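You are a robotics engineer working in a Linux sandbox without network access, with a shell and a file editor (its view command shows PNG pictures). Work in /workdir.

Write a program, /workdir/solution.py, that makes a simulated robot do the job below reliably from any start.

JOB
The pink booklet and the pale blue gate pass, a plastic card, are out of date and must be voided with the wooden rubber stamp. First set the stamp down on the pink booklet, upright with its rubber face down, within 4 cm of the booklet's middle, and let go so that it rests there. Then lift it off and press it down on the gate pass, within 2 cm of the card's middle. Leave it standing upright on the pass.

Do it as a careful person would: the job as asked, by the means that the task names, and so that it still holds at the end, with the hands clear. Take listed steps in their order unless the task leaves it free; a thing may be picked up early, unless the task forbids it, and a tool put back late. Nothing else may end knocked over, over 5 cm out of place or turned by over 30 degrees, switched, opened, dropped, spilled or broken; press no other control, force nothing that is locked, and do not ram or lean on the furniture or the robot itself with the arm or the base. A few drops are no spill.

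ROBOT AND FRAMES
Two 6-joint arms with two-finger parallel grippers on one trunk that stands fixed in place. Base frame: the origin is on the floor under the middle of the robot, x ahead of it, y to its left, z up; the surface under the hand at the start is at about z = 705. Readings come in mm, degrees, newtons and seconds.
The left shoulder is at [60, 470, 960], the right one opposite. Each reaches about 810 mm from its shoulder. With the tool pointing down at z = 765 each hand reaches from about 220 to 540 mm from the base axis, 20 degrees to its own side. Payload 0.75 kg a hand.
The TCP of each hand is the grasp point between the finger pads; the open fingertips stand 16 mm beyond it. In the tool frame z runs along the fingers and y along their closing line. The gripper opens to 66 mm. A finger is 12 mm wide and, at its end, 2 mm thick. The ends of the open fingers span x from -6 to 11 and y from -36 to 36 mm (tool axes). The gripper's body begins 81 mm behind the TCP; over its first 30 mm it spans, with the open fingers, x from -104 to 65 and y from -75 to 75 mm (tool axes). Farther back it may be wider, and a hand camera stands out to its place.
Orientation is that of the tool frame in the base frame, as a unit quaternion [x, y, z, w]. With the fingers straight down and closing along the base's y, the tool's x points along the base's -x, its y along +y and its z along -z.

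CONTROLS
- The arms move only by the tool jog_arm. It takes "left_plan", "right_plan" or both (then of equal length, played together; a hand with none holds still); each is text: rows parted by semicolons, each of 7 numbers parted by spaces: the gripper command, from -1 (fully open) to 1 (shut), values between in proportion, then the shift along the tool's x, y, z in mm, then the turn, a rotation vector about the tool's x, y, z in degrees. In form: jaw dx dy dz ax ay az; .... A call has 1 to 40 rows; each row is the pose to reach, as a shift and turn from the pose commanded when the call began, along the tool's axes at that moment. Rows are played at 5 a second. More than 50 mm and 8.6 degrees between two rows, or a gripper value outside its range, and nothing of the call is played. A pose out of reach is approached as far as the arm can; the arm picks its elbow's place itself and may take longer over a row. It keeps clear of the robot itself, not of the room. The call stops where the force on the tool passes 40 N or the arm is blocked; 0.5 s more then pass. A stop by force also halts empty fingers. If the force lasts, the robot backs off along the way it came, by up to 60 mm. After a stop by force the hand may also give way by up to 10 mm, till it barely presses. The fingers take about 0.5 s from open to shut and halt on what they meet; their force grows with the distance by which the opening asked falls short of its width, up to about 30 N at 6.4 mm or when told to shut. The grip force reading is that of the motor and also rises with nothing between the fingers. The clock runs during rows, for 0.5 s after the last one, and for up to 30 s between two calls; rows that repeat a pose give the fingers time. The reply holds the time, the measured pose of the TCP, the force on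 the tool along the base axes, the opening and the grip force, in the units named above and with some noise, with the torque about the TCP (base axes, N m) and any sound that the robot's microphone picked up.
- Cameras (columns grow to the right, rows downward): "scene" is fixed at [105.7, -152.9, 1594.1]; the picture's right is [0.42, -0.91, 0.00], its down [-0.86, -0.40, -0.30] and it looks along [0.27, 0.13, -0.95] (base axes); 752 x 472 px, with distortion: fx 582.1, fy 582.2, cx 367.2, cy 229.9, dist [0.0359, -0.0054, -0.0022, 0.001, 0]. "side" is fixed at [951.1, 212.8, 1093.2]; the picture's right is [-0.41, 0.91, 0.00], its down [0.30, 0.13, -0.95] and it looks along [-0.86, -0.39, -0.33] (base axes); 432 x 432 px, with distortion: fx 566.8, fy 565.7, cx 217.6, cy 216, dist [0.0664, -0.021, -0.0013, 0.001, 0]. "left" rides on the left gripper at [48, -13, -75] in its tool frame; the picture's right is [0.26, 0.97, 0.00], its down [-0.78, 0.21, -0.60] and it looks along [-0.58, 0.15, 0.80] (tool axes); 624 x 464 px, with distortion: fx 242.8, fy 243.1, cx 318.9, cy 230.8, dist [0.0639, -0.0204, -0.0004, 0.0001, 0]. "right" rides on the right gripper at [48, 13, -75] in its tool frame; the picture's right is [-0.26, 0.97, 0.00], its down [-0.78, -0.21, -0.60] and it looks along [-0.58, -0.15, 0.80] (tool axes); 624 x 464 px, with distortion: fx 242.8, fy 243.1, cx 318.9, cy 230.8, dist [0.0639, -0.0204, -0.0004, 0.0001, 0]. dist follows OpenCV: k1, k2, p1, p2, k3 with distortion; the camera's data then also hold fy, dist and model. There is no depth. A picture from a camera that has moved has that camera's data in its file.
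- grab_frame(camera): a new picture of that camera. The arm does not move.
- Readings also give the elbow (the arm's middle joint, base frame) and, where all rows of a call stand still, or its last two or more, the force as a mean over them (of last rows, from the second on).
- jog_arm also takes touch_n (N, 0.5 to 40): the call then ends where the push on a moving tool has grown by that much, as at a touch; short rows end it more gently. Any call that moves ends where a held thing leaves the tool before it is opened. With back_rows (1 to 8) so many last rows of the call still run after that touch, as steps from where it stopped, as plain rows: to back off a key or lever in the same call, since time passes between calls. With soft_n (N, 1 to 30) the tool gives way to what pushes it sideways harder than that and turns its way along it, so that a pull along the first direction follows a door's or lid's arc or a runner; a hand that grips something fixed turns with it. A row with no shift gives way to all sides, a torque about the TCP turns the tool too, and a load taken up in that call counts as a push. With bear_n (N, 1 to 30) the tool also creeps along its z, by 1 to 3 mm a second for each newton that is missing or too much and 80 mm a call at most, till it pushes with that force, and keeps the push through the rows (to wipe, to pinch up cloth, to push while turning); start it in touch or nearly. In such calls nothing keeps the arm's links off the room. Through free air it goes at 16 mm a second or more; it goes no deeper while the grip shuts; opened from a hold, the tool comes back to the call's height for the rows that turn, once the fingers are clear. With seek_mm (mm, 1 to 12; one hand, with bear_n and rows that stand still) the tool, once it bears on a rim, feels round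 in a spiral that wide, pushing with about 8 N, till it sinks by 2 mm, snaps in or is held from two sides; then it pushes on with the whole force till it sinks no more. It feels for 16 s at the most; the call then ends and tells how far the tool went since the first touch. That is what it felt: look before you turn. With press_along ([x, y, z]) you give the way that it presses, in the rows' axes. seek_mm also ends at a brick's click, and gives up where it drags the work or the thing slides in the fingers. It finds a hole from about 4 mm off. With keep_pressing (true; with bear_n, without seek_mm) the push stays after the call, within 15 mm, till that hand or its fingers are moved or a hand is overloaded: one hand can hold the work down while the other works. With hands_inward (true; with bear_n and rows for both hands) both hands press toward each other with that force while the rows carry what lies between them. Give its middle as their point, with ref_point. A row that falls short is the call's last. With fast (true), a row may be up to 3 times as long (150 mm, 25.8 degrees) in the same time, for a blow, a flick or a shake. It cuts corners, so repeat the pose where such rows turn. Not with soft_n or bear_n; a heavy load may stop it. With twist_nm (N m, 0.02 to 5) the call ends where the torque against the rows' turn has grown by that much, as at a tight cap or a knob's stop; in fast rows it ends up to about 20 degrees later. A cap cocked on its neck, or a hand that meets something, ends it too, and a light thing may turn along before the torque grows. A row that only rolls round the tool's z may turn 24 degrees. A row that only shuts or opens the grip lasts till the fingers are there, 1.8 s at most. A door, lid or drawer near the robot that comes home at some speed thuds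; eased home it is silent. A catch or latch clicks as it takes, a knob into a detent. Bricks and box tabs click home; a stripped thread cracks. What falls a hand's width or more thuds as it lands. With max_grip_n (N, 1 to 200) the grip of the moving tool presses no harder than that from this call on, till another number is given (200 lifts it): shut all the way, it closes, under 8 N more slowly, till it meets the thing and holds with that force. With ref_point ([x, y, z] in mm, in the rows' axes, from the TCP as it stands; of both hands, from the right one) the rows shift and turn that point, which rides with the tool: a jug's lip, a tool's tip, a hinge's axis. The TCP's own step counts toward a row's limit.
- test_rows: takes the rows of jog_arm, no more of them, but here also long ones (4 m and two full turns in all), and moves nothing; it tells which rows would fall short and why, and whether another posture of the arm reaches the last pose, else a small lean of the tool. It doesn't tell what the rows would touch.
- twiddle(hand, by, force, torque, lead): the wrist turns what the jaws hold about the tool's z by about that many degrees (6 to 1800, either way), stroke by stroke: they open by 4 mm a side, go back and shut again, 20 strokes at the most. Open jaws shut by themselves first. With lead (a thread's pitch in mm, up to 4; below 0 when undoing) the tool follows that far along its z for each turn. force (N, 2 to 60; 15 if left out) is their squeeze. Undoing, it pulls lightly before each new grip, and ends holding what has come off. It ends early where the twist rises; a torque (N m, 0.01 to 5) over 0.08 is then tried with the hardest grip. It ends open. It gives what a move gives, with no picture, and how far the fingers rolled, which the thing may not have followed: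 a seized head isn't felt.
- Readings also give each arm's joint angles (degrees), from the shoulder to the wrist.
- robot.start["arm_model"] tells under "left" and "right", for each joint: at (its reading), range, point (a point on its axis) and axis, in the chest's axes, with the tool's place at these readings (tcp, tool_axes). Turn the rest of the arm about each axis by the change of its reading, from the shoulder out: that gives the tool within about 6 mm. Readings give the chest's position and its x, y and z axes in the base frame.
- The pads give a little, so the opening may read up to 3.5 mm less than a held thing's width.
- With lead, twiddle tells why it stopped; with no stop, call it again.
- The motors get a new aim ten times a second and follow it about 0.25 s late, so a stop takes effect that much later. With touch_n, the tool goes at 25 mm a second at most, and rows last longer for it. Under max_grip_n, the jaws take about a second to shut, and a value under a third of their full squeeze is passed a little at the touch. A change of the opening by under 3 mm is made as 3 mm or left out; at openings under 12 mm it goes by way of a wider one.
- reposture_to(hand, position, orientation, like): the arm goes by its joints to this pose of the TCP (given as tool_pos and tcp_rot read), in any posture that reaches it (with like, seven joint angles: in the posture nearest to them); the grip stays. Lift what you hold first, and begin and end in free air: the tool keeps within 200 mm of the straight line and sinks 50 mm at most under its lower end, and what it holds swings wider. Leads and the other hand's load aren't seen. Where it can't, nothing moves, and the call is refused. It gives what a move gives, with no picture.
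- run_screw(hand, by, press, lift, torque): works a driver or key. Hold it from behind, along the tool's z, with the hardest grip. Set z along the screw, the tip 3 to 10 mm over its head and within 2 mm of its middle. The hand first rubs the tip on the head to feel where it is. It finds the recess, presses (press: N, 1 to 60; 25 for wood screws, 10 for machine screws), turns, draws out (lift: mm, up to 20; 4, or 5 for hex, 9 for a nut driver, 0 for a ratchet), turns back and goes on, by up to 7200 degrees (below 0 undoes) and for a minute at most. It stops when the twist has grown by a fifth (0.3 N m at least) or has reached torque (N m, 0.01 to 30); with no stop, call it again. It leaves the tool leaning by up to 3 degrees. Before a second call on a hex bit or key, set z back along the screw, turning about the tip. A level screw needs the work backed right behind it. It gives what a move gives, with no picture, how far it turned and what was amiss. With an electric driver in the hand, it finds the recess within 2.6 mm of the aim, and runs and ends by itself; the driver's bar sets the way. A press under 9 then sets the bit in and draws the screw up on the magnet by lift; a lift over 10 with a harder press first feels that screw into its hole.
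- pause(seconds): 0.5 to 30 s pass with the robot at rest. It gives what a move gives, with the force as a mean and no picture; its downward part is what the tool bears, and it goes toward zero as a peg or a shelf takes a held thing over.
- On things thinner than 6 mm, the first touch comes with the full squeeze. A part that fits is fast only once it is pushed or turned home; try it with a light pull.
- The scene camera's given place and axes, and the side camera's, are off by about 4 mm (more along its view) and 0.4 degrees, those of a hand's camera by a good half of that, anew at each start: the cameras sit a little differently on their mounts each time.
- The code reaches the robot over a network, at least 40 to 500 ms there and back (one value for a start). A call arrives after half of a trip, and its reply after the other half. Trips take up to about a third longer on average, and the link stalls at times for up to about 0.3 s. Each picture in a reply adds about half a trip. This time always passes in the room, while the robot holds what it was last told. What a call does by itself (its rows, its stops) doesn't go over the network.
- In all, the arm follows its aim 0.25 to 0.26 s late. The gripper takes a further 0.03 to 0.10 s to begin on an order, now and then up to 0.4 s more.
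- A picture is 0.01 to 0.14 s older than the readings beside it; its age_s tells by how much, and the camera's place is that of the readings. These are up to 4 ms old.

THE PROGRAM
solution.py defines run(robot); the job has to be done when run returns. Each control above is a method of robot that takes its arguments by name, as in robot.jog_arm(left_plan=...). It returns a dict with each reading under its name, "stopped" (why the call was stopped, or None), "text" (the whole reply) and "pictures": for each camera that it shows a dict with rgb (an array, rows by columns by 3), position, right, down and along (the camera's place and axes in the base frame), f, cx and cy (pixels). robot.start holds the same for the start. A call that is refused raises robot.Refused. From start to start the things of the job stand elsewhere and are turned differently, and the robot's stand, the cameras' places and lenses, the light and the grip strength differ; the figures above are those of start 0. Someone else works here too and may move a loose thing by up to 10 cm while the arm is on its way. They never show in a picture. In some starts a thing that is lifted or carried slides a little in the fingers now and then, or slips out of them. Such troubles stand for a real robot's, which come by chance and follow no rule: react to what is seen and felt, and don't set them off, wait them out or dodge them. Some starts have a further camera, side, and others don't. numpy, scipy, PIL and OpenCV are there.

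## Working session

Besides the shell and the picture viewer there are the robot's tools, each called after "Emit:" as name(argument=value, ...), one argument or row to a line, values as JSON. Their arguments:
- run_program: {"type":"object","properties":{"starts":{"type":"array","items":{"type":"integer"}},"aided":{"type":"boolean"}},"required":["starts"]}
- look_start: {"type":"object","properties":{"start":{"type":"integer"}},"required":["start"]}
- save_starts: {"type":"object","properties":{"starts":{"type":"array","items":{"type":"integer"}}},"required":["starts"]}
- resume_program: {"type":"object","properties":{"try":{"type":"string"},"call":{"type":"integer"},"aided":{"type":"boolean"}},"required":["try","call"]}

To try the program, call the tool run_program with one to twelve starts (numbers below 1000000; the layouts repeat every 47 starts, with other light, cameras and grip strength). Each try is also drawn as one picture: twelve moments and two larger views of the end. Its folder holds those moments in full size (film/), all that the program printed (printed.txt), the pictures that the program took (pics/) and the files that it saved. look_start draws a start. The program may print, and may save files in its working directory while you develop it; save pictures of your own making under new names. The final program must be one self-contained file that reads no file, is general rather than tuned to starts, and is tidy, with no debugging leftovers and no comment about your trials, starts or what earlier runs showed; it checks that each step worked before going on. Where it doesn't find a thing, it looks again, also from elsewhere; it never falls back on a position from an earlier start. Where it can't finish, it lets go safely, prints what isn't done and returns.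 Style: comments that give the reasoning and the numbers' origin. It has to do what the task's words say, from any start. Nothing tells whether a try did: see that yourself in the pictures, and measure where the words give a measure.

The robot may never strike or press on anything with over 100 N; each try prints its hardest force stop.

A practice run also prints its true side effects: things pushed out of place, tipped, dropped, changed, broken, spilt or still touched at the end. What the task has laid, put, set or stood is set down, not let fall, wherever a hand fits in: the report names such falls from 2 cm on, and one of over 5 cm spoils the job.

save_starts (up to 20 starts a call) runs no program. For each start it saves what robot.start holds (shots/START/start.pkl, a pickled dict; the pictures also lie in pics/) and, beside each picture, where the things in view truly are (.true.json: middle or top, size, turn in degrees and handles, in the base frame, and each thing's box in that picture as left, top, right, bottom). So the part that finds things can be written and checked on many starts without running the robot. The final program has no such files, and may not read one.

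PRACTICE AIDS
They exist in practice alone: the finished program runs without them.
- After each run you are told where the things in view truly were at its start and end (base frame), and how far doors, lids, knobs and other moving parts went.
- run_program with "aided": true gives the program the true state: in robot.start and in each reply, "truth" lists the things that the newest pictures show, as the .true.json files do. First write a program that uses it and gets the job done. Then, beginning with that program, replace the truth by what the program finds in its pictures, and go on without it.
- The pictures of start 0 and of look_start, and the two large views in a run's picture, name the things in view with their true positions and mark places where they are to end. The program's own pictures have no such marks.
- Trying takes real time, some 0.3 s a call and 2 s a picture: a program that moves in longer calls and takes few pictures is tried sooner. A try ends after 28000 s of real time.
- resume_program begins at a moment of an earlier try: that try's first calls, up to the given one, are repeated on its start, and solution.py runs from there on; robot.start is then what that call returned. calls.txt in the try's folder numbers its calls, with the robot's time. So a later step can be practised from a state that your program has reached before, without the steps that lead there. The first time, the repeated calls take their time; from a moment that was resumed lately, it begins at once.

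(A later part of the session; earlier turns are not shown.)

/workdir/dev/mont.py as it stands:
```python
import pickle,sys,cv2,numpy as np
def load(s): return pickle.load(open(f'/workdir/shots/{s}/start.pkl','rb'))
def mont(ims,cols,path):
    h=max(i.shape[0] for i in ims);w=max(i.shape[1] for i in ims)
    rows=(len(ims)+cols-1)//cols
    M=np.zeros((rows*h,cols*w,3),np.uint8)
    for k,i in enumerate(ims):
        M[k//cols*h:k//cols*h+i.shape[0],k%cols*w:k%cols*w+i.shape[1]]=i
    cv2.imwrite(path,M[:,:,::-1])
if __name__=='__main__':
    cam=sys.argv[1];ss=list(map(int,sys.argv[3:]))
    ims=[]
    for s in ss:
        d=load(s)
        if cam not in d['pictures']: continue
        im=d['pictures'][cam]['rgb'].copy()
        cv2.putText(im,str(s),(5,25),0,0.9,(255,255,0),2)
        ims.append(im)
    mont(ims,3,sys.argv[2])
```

View /workdir/runs/005_start10/film.png

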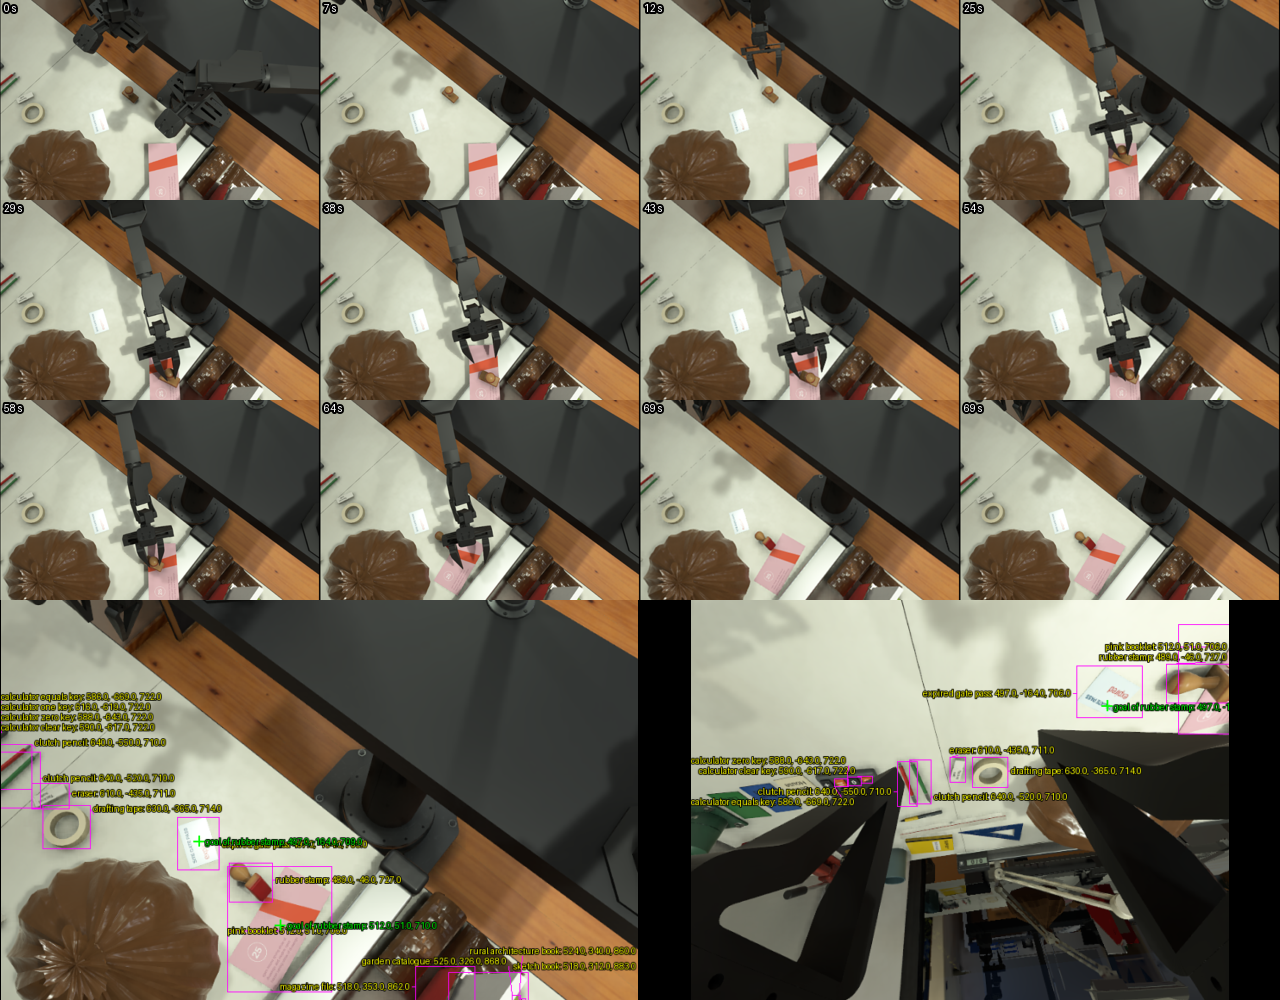

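```bash
cd /workdir; grep -m1 -o "stopped in row.*" runs/005_start10/trace.txt | cut -c1-700; grep -v "SNAP.*\(high\|pre\|near\|_at\|scene\)" runs/005_start3/trace.txt | sed 's/\.0\b//g; s/, (.pink.*//; s/None \[\]//' | cut -c1-200 | sed -n 8,60p; cd dev; cat > logs.py <<'E'
import pickle,cv2,numpy as np
def load(run):
    L=pickle.load(open(f'/workdir/runs/{run}/log.pkl','rb'))
    out=[]
    for tag,cam,o in L:
        p=o['pictures'][cam];p['rgb']=cv2.imdecode(p['rgb'],1);out.append((tag,cam,p,o))
    return out
E
python3 - <<'E'
from logs import *
from mont import mont
ims=[]
for run,tags in (('005_start10',['bk_lift','bk_far','bk_hover']),('005_start3',['bk_far','cd_far','cd_hover'])):
    ims+=[p['rgb'] for t,c,p,o in load(run) if t in tags and c=='right']
mont(ims,3,'m1.png')
for t,c,p,o in load('005_start10'):
    if t in('bk_hover','bk_back','p2_pre','cd_lift') and c=='right': print(t,o['reading']['right_joint angles'])
E
```

```text
stopped in row 3 (right hand): the force on the tool passed its limit at 40 N (the readings are from after the stop); the commanded pose is now the measured one ['stops so far: 1, the hardest at 40 N', 'stopped in row 3 (right hand): the force on the tool passed its limit at 40 N (the readings are from after the stop); the commanded pose is now the measured one']
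p1_at t 14.7 p [ 376.  -192.2  767.3] err [ 0.  -0.2  0.3] rot [ 0.1  0.1 -0.1] F [-4.8, -6.5, 7.4] gap 66 0.2 
p1_shut t 16.6 p [ 376.4 -191.2  767.1] err [ 0.4  1.  -0.2] rot [-0.  -0.2  0.4] F [-3.6, -3.9, 4.9] gap 27.9 24 
   SNAP p1_shut right [('rubber', [379, -195, 744], -89, 0)
bk_lift t 18 p [ 375.6 -192.6  785. ] err [ -0.8  -1.4 -12.1] rot [-0.7  0.9 -0.1] F [3.2, 3.6, -10.7] gap 27.9 24.3 
bk_lift+ t 19 p [ 377.7 -191.   798.5] err [1.3 0.2 1.4] rot [-0.2 -0.  -0.1] F [9.1, 8, -8.6] gap 27.9 23.6 
   SNAP bk_lift right [('rubber', [380, -194, 775], -89, 0)
 t 20.7 p [ 373.  -191.8  856.1] err [-4.7 -0.8 -3.9] rot [-0.2  0.1  0.2] F [-1.3, -0.3, -10.5] gap 27.9 24.2 
carry t 23.3 p [361.   -2.6 874.3] err [ 5.  -1.9 14.3] rot [ 0.9 -1.  -0.3] F [-9, -11.7, 1.3] gap 27.9 23.7 
   SNAP bk_far right [('rubber', [364, -5, 852], -73, 2)
bk_hover t 25.2 p [386.3  51.  835.6] err [-1.7  1.   1.6] rot [-0.3 -0.1  0.1] F [-9.4, -16.6, 1] gap 27.9 23.8 
bk_hover+ t 26.2 p [386.5  51.7 832.6] err [-1.5  1.7 -1.4] rot [-0.3 -0.   0.4] F [-8.8, -13.5, 2.9] gap 27.9 23.9 
bk_hover+ t 27 p [388.7  50.8 832.8] err [ 0.7  0.8 -1.2] rot [-0.2  0.1 -0. ] F [-5.6, -7.8, 1.5] gap 27.9 23.8 
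   SNAP bk_hover right [('rubber', [391, 48, 811], -73, 0)
bk_bear t 30.4 p [392.   54.1 817.8] err [  3.3   3.3 -15. ] rot [ 1.1 -0.7 -0. ] F [-3.7, -4.9, 9.2] gap 27.9 23.9 
   SNAP bk_down right [('rubber', [394, 52, 796], -73, 0)
bk_rest t 31.8 p [392.   54.2 817.7] err [ 0.   0.1 -0.1] rot [ 0.   0.  -0.1] F [-2.8, -5, 9.1] gap 27.9 24.1 
bk_open t 34.2 p [392.4  53.8 817.9] err [ 0.4 -0.4  0.2] rot [-0.1 -0.1  0.2] F [-0.9, -0.7, 0.6] gap 66 0.1 
   SNAP bk_open right [('rubber', [394, 52, 796], -73, 0)
back t 36.2 p [371.7  20.4 841.5] err [ -1.8  -3.6 -24.9] rot [-1.4  1.4  0.1] F [7.7, 14, -7.1] gap 66 0 
   SNAP bk_back right [('rubber', [394, 52, 796], -73, 0)
p2_pre t 37.5 p [374.   19.2 862.4] err [-1.5 -3.8 -5.7] rot [-0.6  0.4 -0.5] F [-0.3, -1.9, -7.9] gap 66 0.1 
p2_pre+ t 38.3 p [375.   23.1 868.4] err [-0.5  0.1  0.3] rot [-0.4  0.1  0.2] F [-0.7, -1.4, -7.8] gap 66 0.1 
p2_near t 39.8 p [386.9  42.1 861.7] err [ 0.6  2.2 22.2] rot [ 1.8 -0.9  0. ] F [-9.2, -13.6, 1.7] gap 66 0 
p2_near+ t 41 p [387.7  41.3 840.4] err [1.4 1.4 0.9] rot [ 0.2 -0.3 -0.1] F [-8.1, -13.3, 3.3] gap 66 0.1 
p2_at t 42.6 p [395.2  52.6 819. ] err [1.2 0.6 0. ] rot [-0. -0. -0.] F [-10.4, -16.2, 2.8] gap 66 0 
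p2_shut t 44.4 p [394.2  53.9 819.5] err [-1.   1.3  0.5] rot [0.1 0.1 0.5] F [-10.2, -14.1, 3.1] gap 28.2 24 
   SNAP p2_shut right [('rubber', [396, 51, 796], -72, 0)
cd_lift t 45.7 p [390.2  48.7 822.5] err [ -4.   -5.2 -27. ] rot [-2.   1.4  0.1] F [-0.4, -0.6, -8.9] gap 28.2 24.5 
cd_lift+ t 47 p [394.2  52.8 850.7] err [ 0.  -1.1  1.2] rot [-0.1  0.  -0.5] F [3.1, 5.5, -8.3] gap 28.2 24.2 
   SNAP cd_lift right [('rubber', [396, 50, 827], -72, 1)
 t 47.9 p [394.1  52.5 857.9] err [-0.1 -0.3 -2.1] rot [0.1 0.1 0. ] F [-0.7, 1, -8.3] gap 28.2 23.9 
carry t 51.9 p [ 271.1 -249.9  868.5] err [4.  8.  8.5] rot [ 2.1 -1.4 -0.2] F [8.3, 7, -3.4] gap 28.2 24.1 
   SNAP cd_far right [('rubber', [272, -252, 842], -85, 3)
cd_hover t 54.2 p [ 306.  -217.9  789.4] err [-3.  -2.9  6.4] rot [ 0.2 -0.1  0. ] F [-5.9, -5.4, 6.3] gap 28.2 24 
cd_hover+ t 55.1 p [ 308.9 -214.   782.7] err [-0.1  1.  -0.3] rot [0.1 0.  0.2] F [-6.9, -5.1, 6.8] gap 28.2 23.8 
   SNAP cd_hover right [('rubber', [311, -218, 758], -84, 1)
cd_bear t 58.4 p [ 314.1 -209.4  769. ] err [  5.2   4.6 -13.7] rot [ 1.4 -1.1 -0.1] F [-5.7, -6.5, 19.8] gap 28.2 24.4 
   SNAP cd_down right [('rubber', [316, -214, 745], -84, 0)
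cd_rest t 59.7 p [ 314.3 -209.2  769. ] err [0.2 0.2 0. ] rot [0. 0. 0.] F [-5.6, -5.8, 18.1] gap 28.2 24.3 
cd_open t 62.2 p [ 315.2 -208.8  769.4] err [0.9 0.4 0.4] rot [ 0.1 -0.4 -0.3] F [4.8, 2, 1.6] gap 66 0 
   SNAP cd_open right [('rubber', [317, -213, 745], -84, 0)
back t 64.1 p [ 287.5 -237.1  804.4] err [ -2.3  -2.4 -12.8] rot [-1.7  1.7  0.6] F [5.3, 7.6, -10.4] gap 66 0.1 
   SNAP cd_back right [('rubber', [317, -213, 745], -84, 0)
 t 67.2 p [ 348.4 -419.5  982.1] err [-7.  -1.6  2.1] rot [ 0.8 -0.4  0.3] F [-9.9, -1.1, -4.1] gap 66 0 
bk_hover [55.5, 65.4, 0.0, 43.2, -0.5, 10.7, 0.6]
bk_back [55.4, 53.0, 0.0, 69.2, -4.2, 0.6, 4.7]
p2_pre [55.7, 52.9, 0.0, 66.0, -6.6, 1.0, 6.9]
cd_lift [55.6, 67.5, 0.0, 37.2, -1.0, 15.5, 1.2]
```

View /workdir/dev/m1.png

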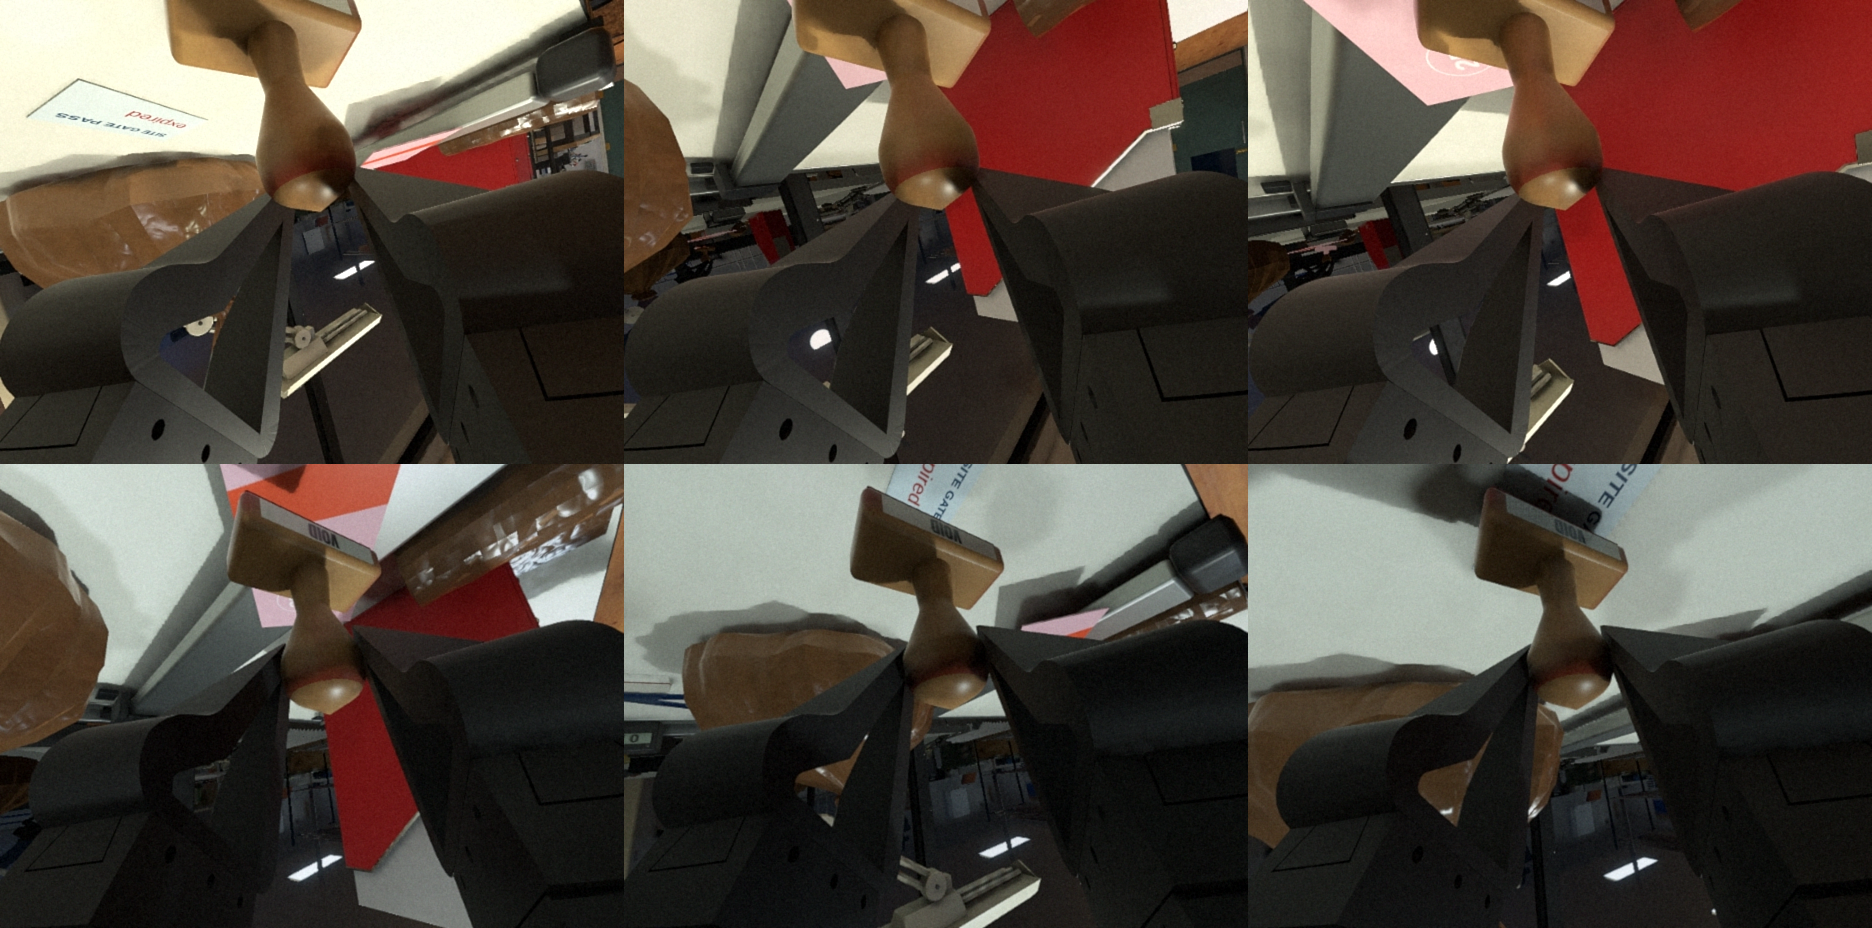

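```bash
cd /workdir; cp solution.py dev/aided1.py; cat > solution.py <<'E'
import numpy as np, pickle
from scipy.spatial.transform import Rotation as Rot
SH={'left':np.array([60.,470,960]),'right':np.array([60.,-470,960])}
UP=np.array([0,0,1.])
def head(az): a=np.radians(az);return np.array([np.cos(a),np.sin(a),0])
def attitude(az,tilt):
    t=np.radians(tilt); h=head(az)
    z=h*np.sin(t)-UP*np.cos(t); y=np.cross(UP,h)
    return np.column_stack([np.cross(y,z),y,z])
def azim(hand,p):
    d=p-SH[hand]; return np.degrees(np.arctan2(d[1],d[0]))
def pol(h,az,r,z): return np.r_[(SH[h]+r*head(az))[:2],z]
LOG=[]
class Arm:
    def __init__(s,robot,hand):
        s.r=robot;s.h=hand;s.jaw=-1;s.read(robot.start);s.cp,s.cR=s.p.copy(),s.R.copy()
    def read(s,o):
        s.o=o;s.p=np.array(o[s.h+'_tool_pos']);s.R=Rot.from_quat(o[s.h+'_tcp_rot']).as_matrix()
    def rows(s,way,step=30,turn=6):
        p0,R0=s.cp,s.cR;out=[]
        for p,R in way:
            rv=Rot.from_matrix(R0.T@R).as_rotvec()
            n=max(1,int(np.ceil(max(np.linalg.norm(p-p0)/step,np.degrees(np.linalg.norm(rv))/turn))))
            for k in range(1,n+1):
                q=p0+(p-p0)*k/n;Q=R0@Rot.from_rotvec(rv*k/n).as_matrix()
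                out.append([s.jaw,*(s.cR.T@(q-s.cp)),*Rot.from_matrix(s.cR.T@Q).as_rotvec(degrees=True)])
            p0,R0=p,R
        return '; '.join(' '.join(f'{v:.3f}' for v in r) for r in out)
    def go(s,way,step=30,turn=6,tag='',**kw):
        o=s.r.jog_arm(**{s.h+'_plan':s.rows(way,step,turn)},**kw)
        s.cp,s.cR=way[-1];s.read(o)
        if s.h=='right': LOG.append((tag,s.cp,s.cR,o))
        if o['stopped']: s.cp,s.cR=s.p.copy(),s.R.copy()
def run(robot):
    L,R=Arm(robot,'left'),Arm(robot,'right')
    az=azim('left',L.p);r=np.linalg.norm((L.p-SH['left'])[:2])
    L.go([(pol('left',az,r,1140),attitude(az,30)),(pol('left',az,380,1150),attitude(az,20)),(pol('left',-5,300,1150),attitude(-5,10))],step=40,turn=8)
    R.go([(pol('right',10,300,980),attitude(10,15))],step=40,turn=8)
    for az,r,t in ((48,420,40),(62,600,45),(60,690,70)):
        for tag,(da,dr,dz) in [('go',(0,0,60)),('down',(0,0,0)),('still',(0,0,0)),('up10',(0,0,10)),('up20',(0,0,20)),('up60',(0,0,60)),('still',(0,0,60)),('out',(0,40,60)),('in',(0,0,60)),('left',(4,0,60)),('right',(0,0,60))]:
            R.go([(pol('right',az+da,r+dr,850+dz),attitude(az+da,t))],step=20,tag=tag)
    pickle.dump((robot.start['arm_model'],LOG),open('log.pkl','wb'))
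E
```

```text
(no output)
```

Emit:
run_program(
  starts=[10,29],
)

```text
start 10: the program ran to its end; ended at 44 s after 35 calls; force stops 0; side effects: none; picture: runs/006_start10/film.png
truly, at the start (base frame, mm): rubber stamp middle [350.0, -141.0, 744.0], turned -90.0 degrees; pink booklet middle [488.0, 134.0, 756.0], turned -138.0 degrees; expired gate pass middle [497.0, -164.0, 706.0], turned -120.0 degrees; sketch book middle [518.0, 312.0, 883.0], turned -91.0 degrees; bin bag roll middle [382.0, 248.0, 738.0], turned -93.0 degrees; garden catalogue middle [525.0, 326.0, 868.0], turned -91.0 degrees; rural architecture book middle [524.0, 340.0, 860.0], turned -91.0 degrees; stair catalogue middle [526.0, 388.0, 860.0], turned -91.0 degrees; magazine file middle [518.0, 353.0, 862.0], turned -91.0 degrees; bin bag roll tail middle [345.0, 352.0, 710.0], its own corners [[306.0, 417.0, 705.0], [299.0, 297.0, 710.0], [384.0, 292.0, 708.0], [390.0, 412.0, 705.0]], 96% lying open; drafting machine beam middle [688.0, 158.0, 740.0], slid to 0.0 (shut -420.0, open 20.0)
truly, at the end (base frame, mm): rubber stamp middle [350.0, -141.0, 744.0], turned -90.0 degrees; pink booklet middle [488.0, 134.0, 756.0], turned -138.0 degrees; expired gate pass middle [497.0, -164.0, 706.0], turned -120.0 degrees; bin bag roll middle [382.0, 248.0, 738.0], turned -93.0 degrees; sketch book middle [518.0, 312.0, 883.0], turned -91.0 degrees; garden catalogue middle [525.0, 326.0, 868.0], turned -91.0 degrees; rural architecture book middle [524.0, 340.0, 860.0], turned -91.0 degrees; magazine file middle [518.0, 353.0, 862.0], turned -91.0 degrees; stair catalogue middle [526.0, 388.0, 860.0], turned -91.0 degrees; bin bag roll tail middle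 [345.0, 352.0, 710.0], its own corners [[306.0, 417.0, 705.0], [299.0, 297.0, 710.0], [384.0, 292.0, 708.0], [390.0, 412.0, 705.0]], 96% lying open; drafting machine beam middle [688.0, 158.0, 740.0], slid to 0.0 (shut -420.0, open 20.0); filled bin bag middle [715.0, -115.0, 781.0]
truly, parts that move: drafting machine beam slides from -420 (shut) to 20 (open) mm: 0 at the start, 0 to 0 on the way, 0 at the end; calculator clear key slides from 0 (shut) to 3 (open) mm: -0 at the start, -0 to -0 on the way, -0 at the end; calculator zero key slides from 0 (shut) to 3 (open) mm: -0 at the start, -0 to -0 on the way, -0 at the end; calculator one key slides from 0 (shut) to 3 (open) mm: -0 at the start, -0 to -0 on the way, -0 at the end; calculator equals key slides from 0 (shut) to 3 (open) mm: -0 at the start, -0 to -0 on the way, -0 at the end

start 29: the program ran to its end; ended at 46 s after 35 calls; force stops 0; side effects: none; picture: runs/006_start29/film.png
truly, at the start (base frame, mm): rubber stamp middle [376.0, -120.0, 744.0], turned -90.0 degrees; pink booklet middle [488.0, 134.0, 756.0], turned -138.0 degrees; expired gate pass middle [430.0, 8.0, 706.0], turned 47.0 degrees; sketch book middle [518.0, 313.0, 883.0], turned -91.0 degrees; bin bag roll middle [382.0, 248.0, 738.0], turned -93.0 degrees; rural architecture book middle [524.0, 340.0, 860.0], turned -91.0 degrees; stove catalogue middle [528.0, 353.0, 858.0], turned -91.0 degrees; ironwork catalogue middle [531.0, 364.0, 855.0], turned -91.0 degrees; roof light catalogue middle [533.0, 376.0, 853.0], turned -91.0 degrees; stair catalogue middle [526.0, 388.0, 860.0], turned -91.0 degrees; magazine file middle [518.0, 353.0, 862.0], turned -91.0 degrees; casement catalogue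 middle [531.0, 396.0, 858.0], turned -91.0 degrees; bin bag roll tail middle [345.0, 352.0, 710.0], its own corners [[305.0, 417.0, 705.0], [299.0, 297.0, 710.0], [384.0, 292.0, 708.0], [390.0, 412.0, 705.0]], 96% lying open; filled bin bag middle [715.0, -115.0, 781.0]; drafting tape middle [630.0, -365.0, 714.0], turned -90.0 degrees
truly, at the end (base frame, mm): rubber stamp middle [376.0, -120.0, 744.0], turned -90.0 degrees; pink booklet middle [488.0, 134.0, 756.0], turned -138.0 degrees; expired gate pass middle [430.0, 8.0, 706.0], turned 47.0 degrees; bin bag roll middle [382.0, 248.0, 738.0], turned -93.0 degrees; sketch book middle [518.0, 313.0, 883.0], turned -91.0 degrees; rural architecture book middle [524.0, 340.0, 860.0], turned -91.0 degrees; stove catalogue middle [528.0, 353.0, 858.0], turned -91.0 degrees; ironwork catalogue middle [531.0, 364.0, 855.0], turned -91.0 degrees; magazine file middle [518.0, 353.0, 862.0], turned -91.0 degrees; roof light catalogue middle [533.0, 376.0, 853.0], turned -91.0 degrees; stair catalogue middle [526.0, 388.0, 860.0], turned -91.0 degrees; casement catalogue middle [531.0, 396.0, 858.0], turned -91.0 degrees; bin bag roll tail middle [345.0, 352.0, 710.0], its own corners [[305.0, 417.0, 705.0], [299.0, 297.0, 710.0], [384.0, 292.0, 708.0], [390.0, 412.0, 705.0]], 96% lying open; drafting machine beam middle [688.0, 159.0, 740.0], slid to 0.0 (shut -420.0, open 20.0); filled bin bag middle [715.0, -115.0, 781.0]
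truly, parts that move: calculator four key slides from 0 (shut) to 3 (open) mm: -0 at the start, -0 to -0 on the way, -0 at the end; drafting machine beam slides from -420 (shut) to 20 (open) mm: 0 at the start, 0 to 0 on the way, 0 at the end; drawing lamp upper arm turns from -5 (shut) to 35 (open) degrees: -0 at the start, -0 to -0 on the way, -0 at the end
```

```bash
cd /workdir/dev; cat > kin.py <<'E'
import numpy as np
from scipy.spatial.transform import Rotation as Rot
class Chain:
    def __init__(s,m):
        s.m=m;s.at=np.array(m['at']);s.pt=np.array(m['point'])+[0,0,960];s.ax=np.array(m['axis'])
        s.tcp=np.array(m['tcp'])+[0,0,960];s.R=np.array(m['tool_axes']).T
    def fk(s,q):
        p,R=s.tcp,s.R
        for j in (6,5,4,3,1,0):
            Q=Rot.from_rotvec(s.ax[j]*(q[j]-s.at[j]),degrees=True).as_matrix()
            p=s.pt[j]+Q@(p-s.pt[j]);R=Q@R
        return p,R
    def ik(s,p,R,q):
        q=np.array(q,float)
        def e(q):
            a,B=s.fk(q);return np.r_[p-a,3*Rot.from_matrix(R@B.T).as_rotvec(degrees=True)]
        for _ in range(20):
            e0=e(q);J=np.array([(e0-e(q+0.01*np.eye(7)[j]))/0.01 for j in range(7)]).T
            q+=np.linalg.solve(J.T@J+0.05*np.eye(7),J.T@e0)
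        return q
E
python3 - <<'E'
from kin import *
import pickle
np.set_printoptions(suppress=True,linewidth=200,precision=1)
for run in ('006_start10','006_start29'):
    m,L=pickle.load(open(f'/workdir/runs/{run}/log.pkl','rb'));C=Chain(m['right'])
    qp=None
    for tag,cp,cR,o in L:
        q=np.array(o['right_joint angles']);p,R=C.fk(q);pm=np.array(o['right_tool_pos'])
        qc=C.ik(cp,cR,q)
        if qp is not None and (run=='006_start10' or tag in('down','up60','out','in')): print(f'{tag:6}',q[[1,3,5]],'dq',(qc-qp)[[0,1,3,5]],'lag',np.array2string((qc-q)[[0,1,3,4,5,6]],precision=2),'fk',p-pm,'err',pm-cp,o['right_ft_force'])
        qp=qc
E
```

```text
go     [ -0.1 130.3  10.1] dq [ 38.   19.2   4.  -48.2] lag [ 0.29  1.04 -0.48 -0.77 -0.81  0.71] fk [0.1 0.1 0.2] err [-1.7 -4.3  2.6] [-7.4, -9.2, 1.8]
down   [  9.7 132.4  -2.8] dq [  0.    9.5   3.2 -12.7] lag [-0.    0.77  0.58 -2.43 -0.61  2.38] fk [-0.2 -0.1 -0.5] err [3.1 2.7 8. ] [2.7, 1.8, 6.8]
still  [  9.8 132.5  -3.1] dq [ 0. -0. -0.  0.] lag [-0.    0.67  0.48 -2.9  -0.31  2.65] fk [-0.1 -0.3 -0.1] err [3.  2.7 7. ] [3.2, 2.5, 7.9]
up10   [  9.8 132.5  -1.5] dq [ 0.  -1.7 -0.4  2.1] lag [-0.08 -1.07  0.13 -1.47  0.19  1.34] fk [-0.2  0.  -0. ] err [-0.5 -0.1 -6.7] [4.0, 4.8, -10.1]
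up20   [  8.3 132.5   0.4] dq [-0.1 -1.7 -0.4  2.1] lag [-0.13 -1.25 -0.29 -0.53  0.39  0.45] fk [-0.4 -0.3 -0.6] err [-2.2 -1.3 -9.3] [2.3, 3.6, -11.2]
up60   [  2.1 130.4   8.9] dq [ 0.  -6.1 -2.4  8.5] lag [-0.11 -1.16 -0.58  1.53  0.39 -1.79] fk [-0.2  0.1 -0.3] err [ -2.2  -2.8 -10.9] [0.2, -1.3, -11.6]
still  [  1.9 130.3   9.1] dq [-0.  0.  0.  0.] lag [-0.11 -0.96 -0.48  1.53  0.19 -1.79] fk [ 0.   0.1 -0.1] err [-2.2 -2.6 -9.5] [0.1, -1.2, -10.6]
out    [  6.5 121.9  11.2] dq [ 0.   6.3 -8.6  2.2] lag [-0.11  0.77 -0.63  0.82  0.31 -0.88] fk [ 0.3 -0.2 -0. ] err [-2.1 -1.2  2.9] [-10.3, -9.1, -0.4]
in     [  2.1 129.2   9.7] dq [-0.  -6.3  8.6 -2.2] lag [-0.11 -1.16  0.62  0.63 -0.41 -0.69] fk [-0.1  0.1  0.3] err [ 0.9  1.4 -5.9] [10.9, 10.7, -2.7]
left   [  2.  129.5   9.6] dq [ 4.  0. -0.  0.] lag [ 0.39 -1.06  0.32 -0.97 -0.31  1.21] fk [-0.2 -0.2 -0.2] err [ 2.1 -1.2 -6.3] [10.5, 10.1, -3.3]
right  [  2.  129.5   9.5] dq [-4. -0.  0. -0.] lag [-0.01 -1.06  0.32  0.23 -0.21 -0.29] fk [-0.   0.1 -0.2] err [ 0.4  0.2 -6.1] [10.1, 9.8, -5.0]
go     [27.8 90.8 16.3] dq [ 14.   27.6 -39.7   7.1] lag [ 0.09  0.72 -0.68  1.31  0.11 -1.16] fk [0.5 0.1 0.3] err [ 0.3 -3.4  2.7] [-9.0, -15.6, 0.4]
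down   [34.1 92.   8.5] dq [-0.   6.2  2.3 -8.5] lag [-0.01  0.62  0.45  1.23 -0.63 -1.08] fk [-0.5  0.4 -0.3] err [2.  1.2 8.3] [2.4, 4.4, 6.0]
still  [34.1 92.1  8.4] dq [ 0. -0.  0. -0.] lag [-0.01  0.62  0.35  1.33 -0.53 -1.08] fk [-0.5 -0.   0.1] err [1.9 1.3 7.5] [1.7, 3.4, 7.4]
up10   [34.1 92.1  9.2] dq [ 0.  -1.1 -0.2  1.4] lag [-0.01 -0.51  0.12  1.32  0.03 -1.17] fk [-0.1  0.2  0.6] err [ 0.6 -0.7 -5. ] [2.4, 4.6, -2.2]
up20   [34.1 92.1 10.7] dq [ 0.  -1.1 -0.3  1.4] lag [-0.01 -1.6  -0.17  1.42 -0.09 -1.27] fk [-0.1  0.3  0.2] err [ -1.   -4.2 -18.2] [3.0, 3.4, -8.9]
up60   [30.2 90.7 16.4] dq [ 0.  -4.  -1.8  5.8] lag [-0.01 -1.68 -0.58  0.71  0.01 -0.56] fk [ 0.  -0.  -0.2] err [ -1.7  -4.5 -21.3] [-0.7, -1.1, -9.2]
still  [30.1 90.6 16.5] dq [ 0.  0.  0. -0.] lag [-0.01 -1.58 -0.48  0.71 -0.09 -0.56] fk [ 0.  -0.1  0.5] err [ -1.5  -4.1 -20.6] [-0.6, -1.9, -10.1]
out    [34.8 78.3 22. ] dq [  0.    7.1 -12.6   5.5] lag [-0.01  0.79 -0.74  0.71 -0.1  -0.56] fk [ 0.3 -0.5 -0.4] err [-0.9 -2.5  3.6] [-10.2, -17.4, -0.1]
in     [30.6 89.1 17.3] dq [-0.  -7.1 12.6 -5.5] lag [-0.01 -2.08  1.02  0.61 -0.89 -0.56] fk [-0.   0.1 -0.2] err [  0.9   0.3 -16.6] [9.1, 17.9, -4.0]
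left   [30.3 89.7 16.8] dq [ 4. -0.  0. -0.] lag [-0.01 -1.78  0.42  1.01 -0.39 -0.96] fk [-0.4  0.4 -0.2] err [  1.   -1.4 -16.4] [3.8, 7.3, -5.2]
right  [30.2 89.7 16.9] dq [-4.  0. -0.  0.] lag [-0.31 -1.68  0.42  1.21 -0.49 -0.86] fk [-0.5 -0.   0.1] err [ -1.6   0.2 -15.9] [6.2, 13.5, -5.5]
go     [ 42.4  80.  -11.7] dq [ -2.   14.6 -11.  -28.6] lag [-0.11  0.71 -0.91  0.18 -0.45  0.07] fk [ 0.1  0.  -0.3] err [-3.1 -2.5  0.3] [-9.8, -16.9, 5.2]
down   [ 49.7  79.  -18.2] dq [-0.   7.1 -0.5 -6.6] lag [-0.01  0.47 -0.38 -0.01 -0.54  0.26] fk [ 0.4 -0.2 -0.4] err [-1.2 -1.1  1.5] [-8.8, -15.1, 6.4]
still  [ 49.7  78.9 -18.4] dq [ 0.  0. -0.  0.] lag [-0.01  0.47 -0.28 -0.01 -0.34  0.26] fk [0.5 0.1 0.7] err [-0.9 -0.8  1.8] [-7.4, -12.6, 6.5]
up10   [ 49.8  78.9 -17.8] dq [ 0.  -1.3  0.2  1. ] lag [-0.01 -0.89 -0.03 -0.01  0.07  0.26] fk [ 0.2 -0.2 -0.6] err [ -1.1  -1.3 -10.1] [-4.7, -9.0, -1.3]
up20   [ 49.7  78.9 -17. ] dq [ 0.  -1.2  0.2  1. ] lag [-0.01 -2.02  0.15 -0.02  0.32  0.27] fk [ 0.3 -0.1  0.6] err [ -1.6  -2.1 -22.7] [5.1, 8.0, -9.6]
up60   [ 45.2  78.9 -12.4] dq [ 0.  -4.6  0.   4.5] lag [-0.11 -2.09  0.19 -0.02  0.25  0.27] fk [-0.4  0.2  0.3] err [ -1.3  -0.6 -23.2] [6.7, 12.7, -9.8]
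still  [ 45.2  78.9 -12.3] dq [-0.  0. -0.  0.] lag [-0.11 -2.09  0.19 -0.02  0.15  0.27] fk [-0.4  0.2 -0.4] err [ -1.3  -0.7 -22.9] [5.9, 12.6, -10.4]
out    [50.  65.  -5.1] dq [  0.    7.6 -15.1   7.5] lag [-0.11  0.69 -0.97  0.25  0.43  0.  ] fk [-0.2  0.2  0.5] err [-2.1 -1.4  1.9] [-11.3, -21.0, 2.5]
in     [ 45.5  78.1 -11.5] dq [-0.  -7.6 15.1 -7.5] lag [-0.01 -2.39  0.99 -0.22 -0.65  0.47] fk [ 0.4 -0.2  0.2] err [ -0.    0.7 -23.6] [10.9, 20.6, -8.9]
left   [ 45.3  78.5 -11.6] dq [ 4. -0.  0. -0.] lag [ 0.19 -2.19  0.59 -0.62 -0.55  0.77] fk [0.3 0.1 0.1] err [  1.9  -1.9 -23.8] [7.2, 13.2, -7.9]
right  [ 45.3  78.5 -11.6] dq [-4. -0.  0. -0.] lag [-0.01 -2.19  0.59  0.18 -0.55  0.27] fk [-0.6  0.3 -0.2] err [  0.1  -0.8 -23.5] [8.2, 14.8, -8.9]
down   [  9.7 132.4  -2.7] dq [  0.    9.5   3.2 -12.7] lag [-0.1   0.78  0.59 -0.06 -0.72  0.02] fk [-0.   0.1 -0.1] err [1.9 3.1 7.4] [1.2, 1.9, 6.7]
up60   [  1.9 130.3   9. ] dq [-0.  -6.1 -2.4  8.5] lag [ 0.   -0.96 -0.48  0.09  0.29  0.07] fk [0.1 0.2 0.4] err [-2.1 -2.5 -9.7] [-1.6, 0.0, -11.0]
out    [  6.5 121.9  11.3] dq [-0.   6.3 -8.5  2.2] lag [ 0.1   0.77 -0.63 -0.31  0.21  0.37] fk [ 0.3 -0.   0.1] err [-1.5 -2.2  2.6] [-7.4, -9.8, -1.1]
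in     [  2.  129.4   9.6] dq [ 0.  -6.3  8.5 -2.2] lag [ 0.   -1.06  0.42 -0.11 -0.31  0.07] fk [0.  0.3 0.1] err [ 0.5  0.3 -6. ] [9.4, 10.3, -2.8]
down   [34.  92.4  8.1] dq [ 0.   6.2  2.3 -8.5] lag [ 0.1   0.72  0.07  1.19 -0.24 -0.83] fk [0.1 0.3 0.3] err [ 1.9 -0.1  7.1] [0.9, 3.7, 5.5]
up60   [30.3 90.8 16. ] dq [ 0.  -4.  -1.8  5.8] lag [ 0.   -1.79 -0.66  0.5   0.4  -0.14] fk [-0.6  0.1 -0.9] err [ -1.   -4.2 -21.4] [0.1, -1.3, -8.9]
out    [34.9 78.4 21.6] dq [ -0.    7.1 -12.6   5.5] lag [ 0.1   0.68 -0.82  0.5   0.29 -0.14] fk [ 0.3 -0.2 -0.2] err [ 0.1 -2.8  2.6] [-8.9, -16.3, 0.0]
in     [30.4 89.5 16.8] dq [ 0.  -7.1 12.6 -5.5] lag [ 0.   -1.89  0.64  0.9  -0.4  -0.54] fk [-0.3  0.3  0.1] err [  1.2  -0.5 -16.4] [9.4, 17.2, -3.5]
down   [ 49.7  78.8 -17.7] dq [-0.   7.1 -0.5 -6.6] lag [-0.1   0.46 -0.15 -0.69 -1.06  1.16] fk [-0.4  0.3 -0.2] err [-0.5 -1.   1.2] [-8.4, -13.8, 6.2]
up60   [ 45.3  78.7 -11.9] dq [ 0.  -4.6  0.   4.5] lag [-0.1  -2.2   0.42 -1.29 -0.27  1.75] fk [-0.   0.3  0.1] err [ -0.7  -1.1 -24.3] [5.5, 7.7, -8.3]
out    [50.  64.9 -4.7] dq [  0.    7.6 -15.    7.5] lag [ 0.    0.68 -0.83 -3.16 -0.    3.63] fk [ 0.4 -0.3  0.2] err [-0.7 -2.1  1.8] [-11.4, -18.3, 3.2]
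in     [ 45.2  78.4 -11.3] dq [-0.  -7.6 15.  -7.5] lag [-0.1  -2.1   0.72 -1.19 -0.87  1.65] fk [-0.5  0.3  0.1] err [ -0.   -0.5 -22.7] [10.4, 18.6, -7.1]
```

```bash
cd /workdir/dev; python3 - <<'E'
from kin import *
import pickle,logs
np.set_printoptions(suppress=True,linewidth=200,precision=2)
for run in ('006_start10','006_start29'):
    m,L=pickle.load(open(f'/workdir/runs/{run}/log.pkl','rb'));C=Chain(m['right'])
    T=[];G=[]
    for tag,cp,cR,o in L:
        q=np.array(o['right_joint angles']);p,R=C.fk(q);qc=C.ik(cp,cR,q)
        tau=[]
        for j in range(7):
            a,B=C.fk(q+0.01*np.eye(7)[j]);k=np.radians(.01)
            tau.append(np.dot((a-p)/1000/k,o['right_ft_force'])+np.dot(Rot.from_matrix(B@R.T).as_rotvec()/k,o['right_torque']))
        T.append(tau);G.append(qc-q)
    T,G=np.array(T),np.array(G)
    for j in (0,1,3,5):
        c=np.polyfit(T[:,j],G[:,j],1);print(run,j,c,np.std(np.polyval(c,T[:,j])-G[:,j]).round(2))
for t,c,p,o in logs.load('005_start3'):
    if t=='cd_down': print(o['reading']['text'][:900],[k for k in o['reading'] if not k.startswith('left')])
E
```

```text
006_start10 0 [-0.13 -0.02] 0.11
006_start10 1 [-0.32 -0.25] 0.62
006_start10 3 [-0.15  0.07] 0.28
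006_start10 5 [ 0.12 -0.19] 0.34
006_start29 0 [-0.08  0.02] 0.13
006_start29 1 [-0.35 -0.22] 0.56
006_start29 3 [-0.15  0.02] 0.28
006_start29 5 [ 0.11 -0.18] 0.42
clock: 58.4
left_tool_pos: [357.4, 449.0, 1149.1]
left_tcp_rot: [0.044, 0.995, -0.015, 0.088]
left_ft_force: [-2.5, 0.7, -1.2]
left_mean force: [-2.33, 0.5, -2.08]
left_torque: [-0.08, -0.07, -0.05]
left_finger_gap: 66.0
left_grasp_force: 0.2
left_joint angles: [3.0, -16.1, 0.0, 90.5, 1.7, 95.5, -1.8]
left_elbow: [33.9, 471.1, 1264.9]
right_tool_pos: [314.1, -209.4, 769.0]
right_tcp_rot: [-0.368, 0.874, 0.125, 0.29]
right_ft_force: [-5.7, -6.5, 19.8]
right_mean force: [-5.91, -6.06, 13.69]
right_torque: [-0.24, 0.27, 0.03]
right_finger_gap: 28.2
right_grasp_force: 24.4
right_joint angles: [45.6, 21.3, 0.0, 143.3, -0.7, -21.3, 0.7]
right_elbow: [175.1, -353.1, 1218.1]
right joints allow a turn about the tool's z of: [170.0, -90.0]
chest position: [-0.3, -0.1, 960.0]
chest axes: [[1.0, 0.0, 0.0002], [0.0, 1.0, 0.0], [-0.0002, 0.0, 1.0]] ['stopped', 'text', 'clock', 'right_tool_pos', 'right_tcp_rot', 'right_ft_force', 'right_mean force', 'right_torque', 'right_finger_gap', 'right_grasp_force', 'right_joint angles', 'right_elbow', "right joints allow a turn about the tool's z of", 'chest position', 'chest axes']
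```

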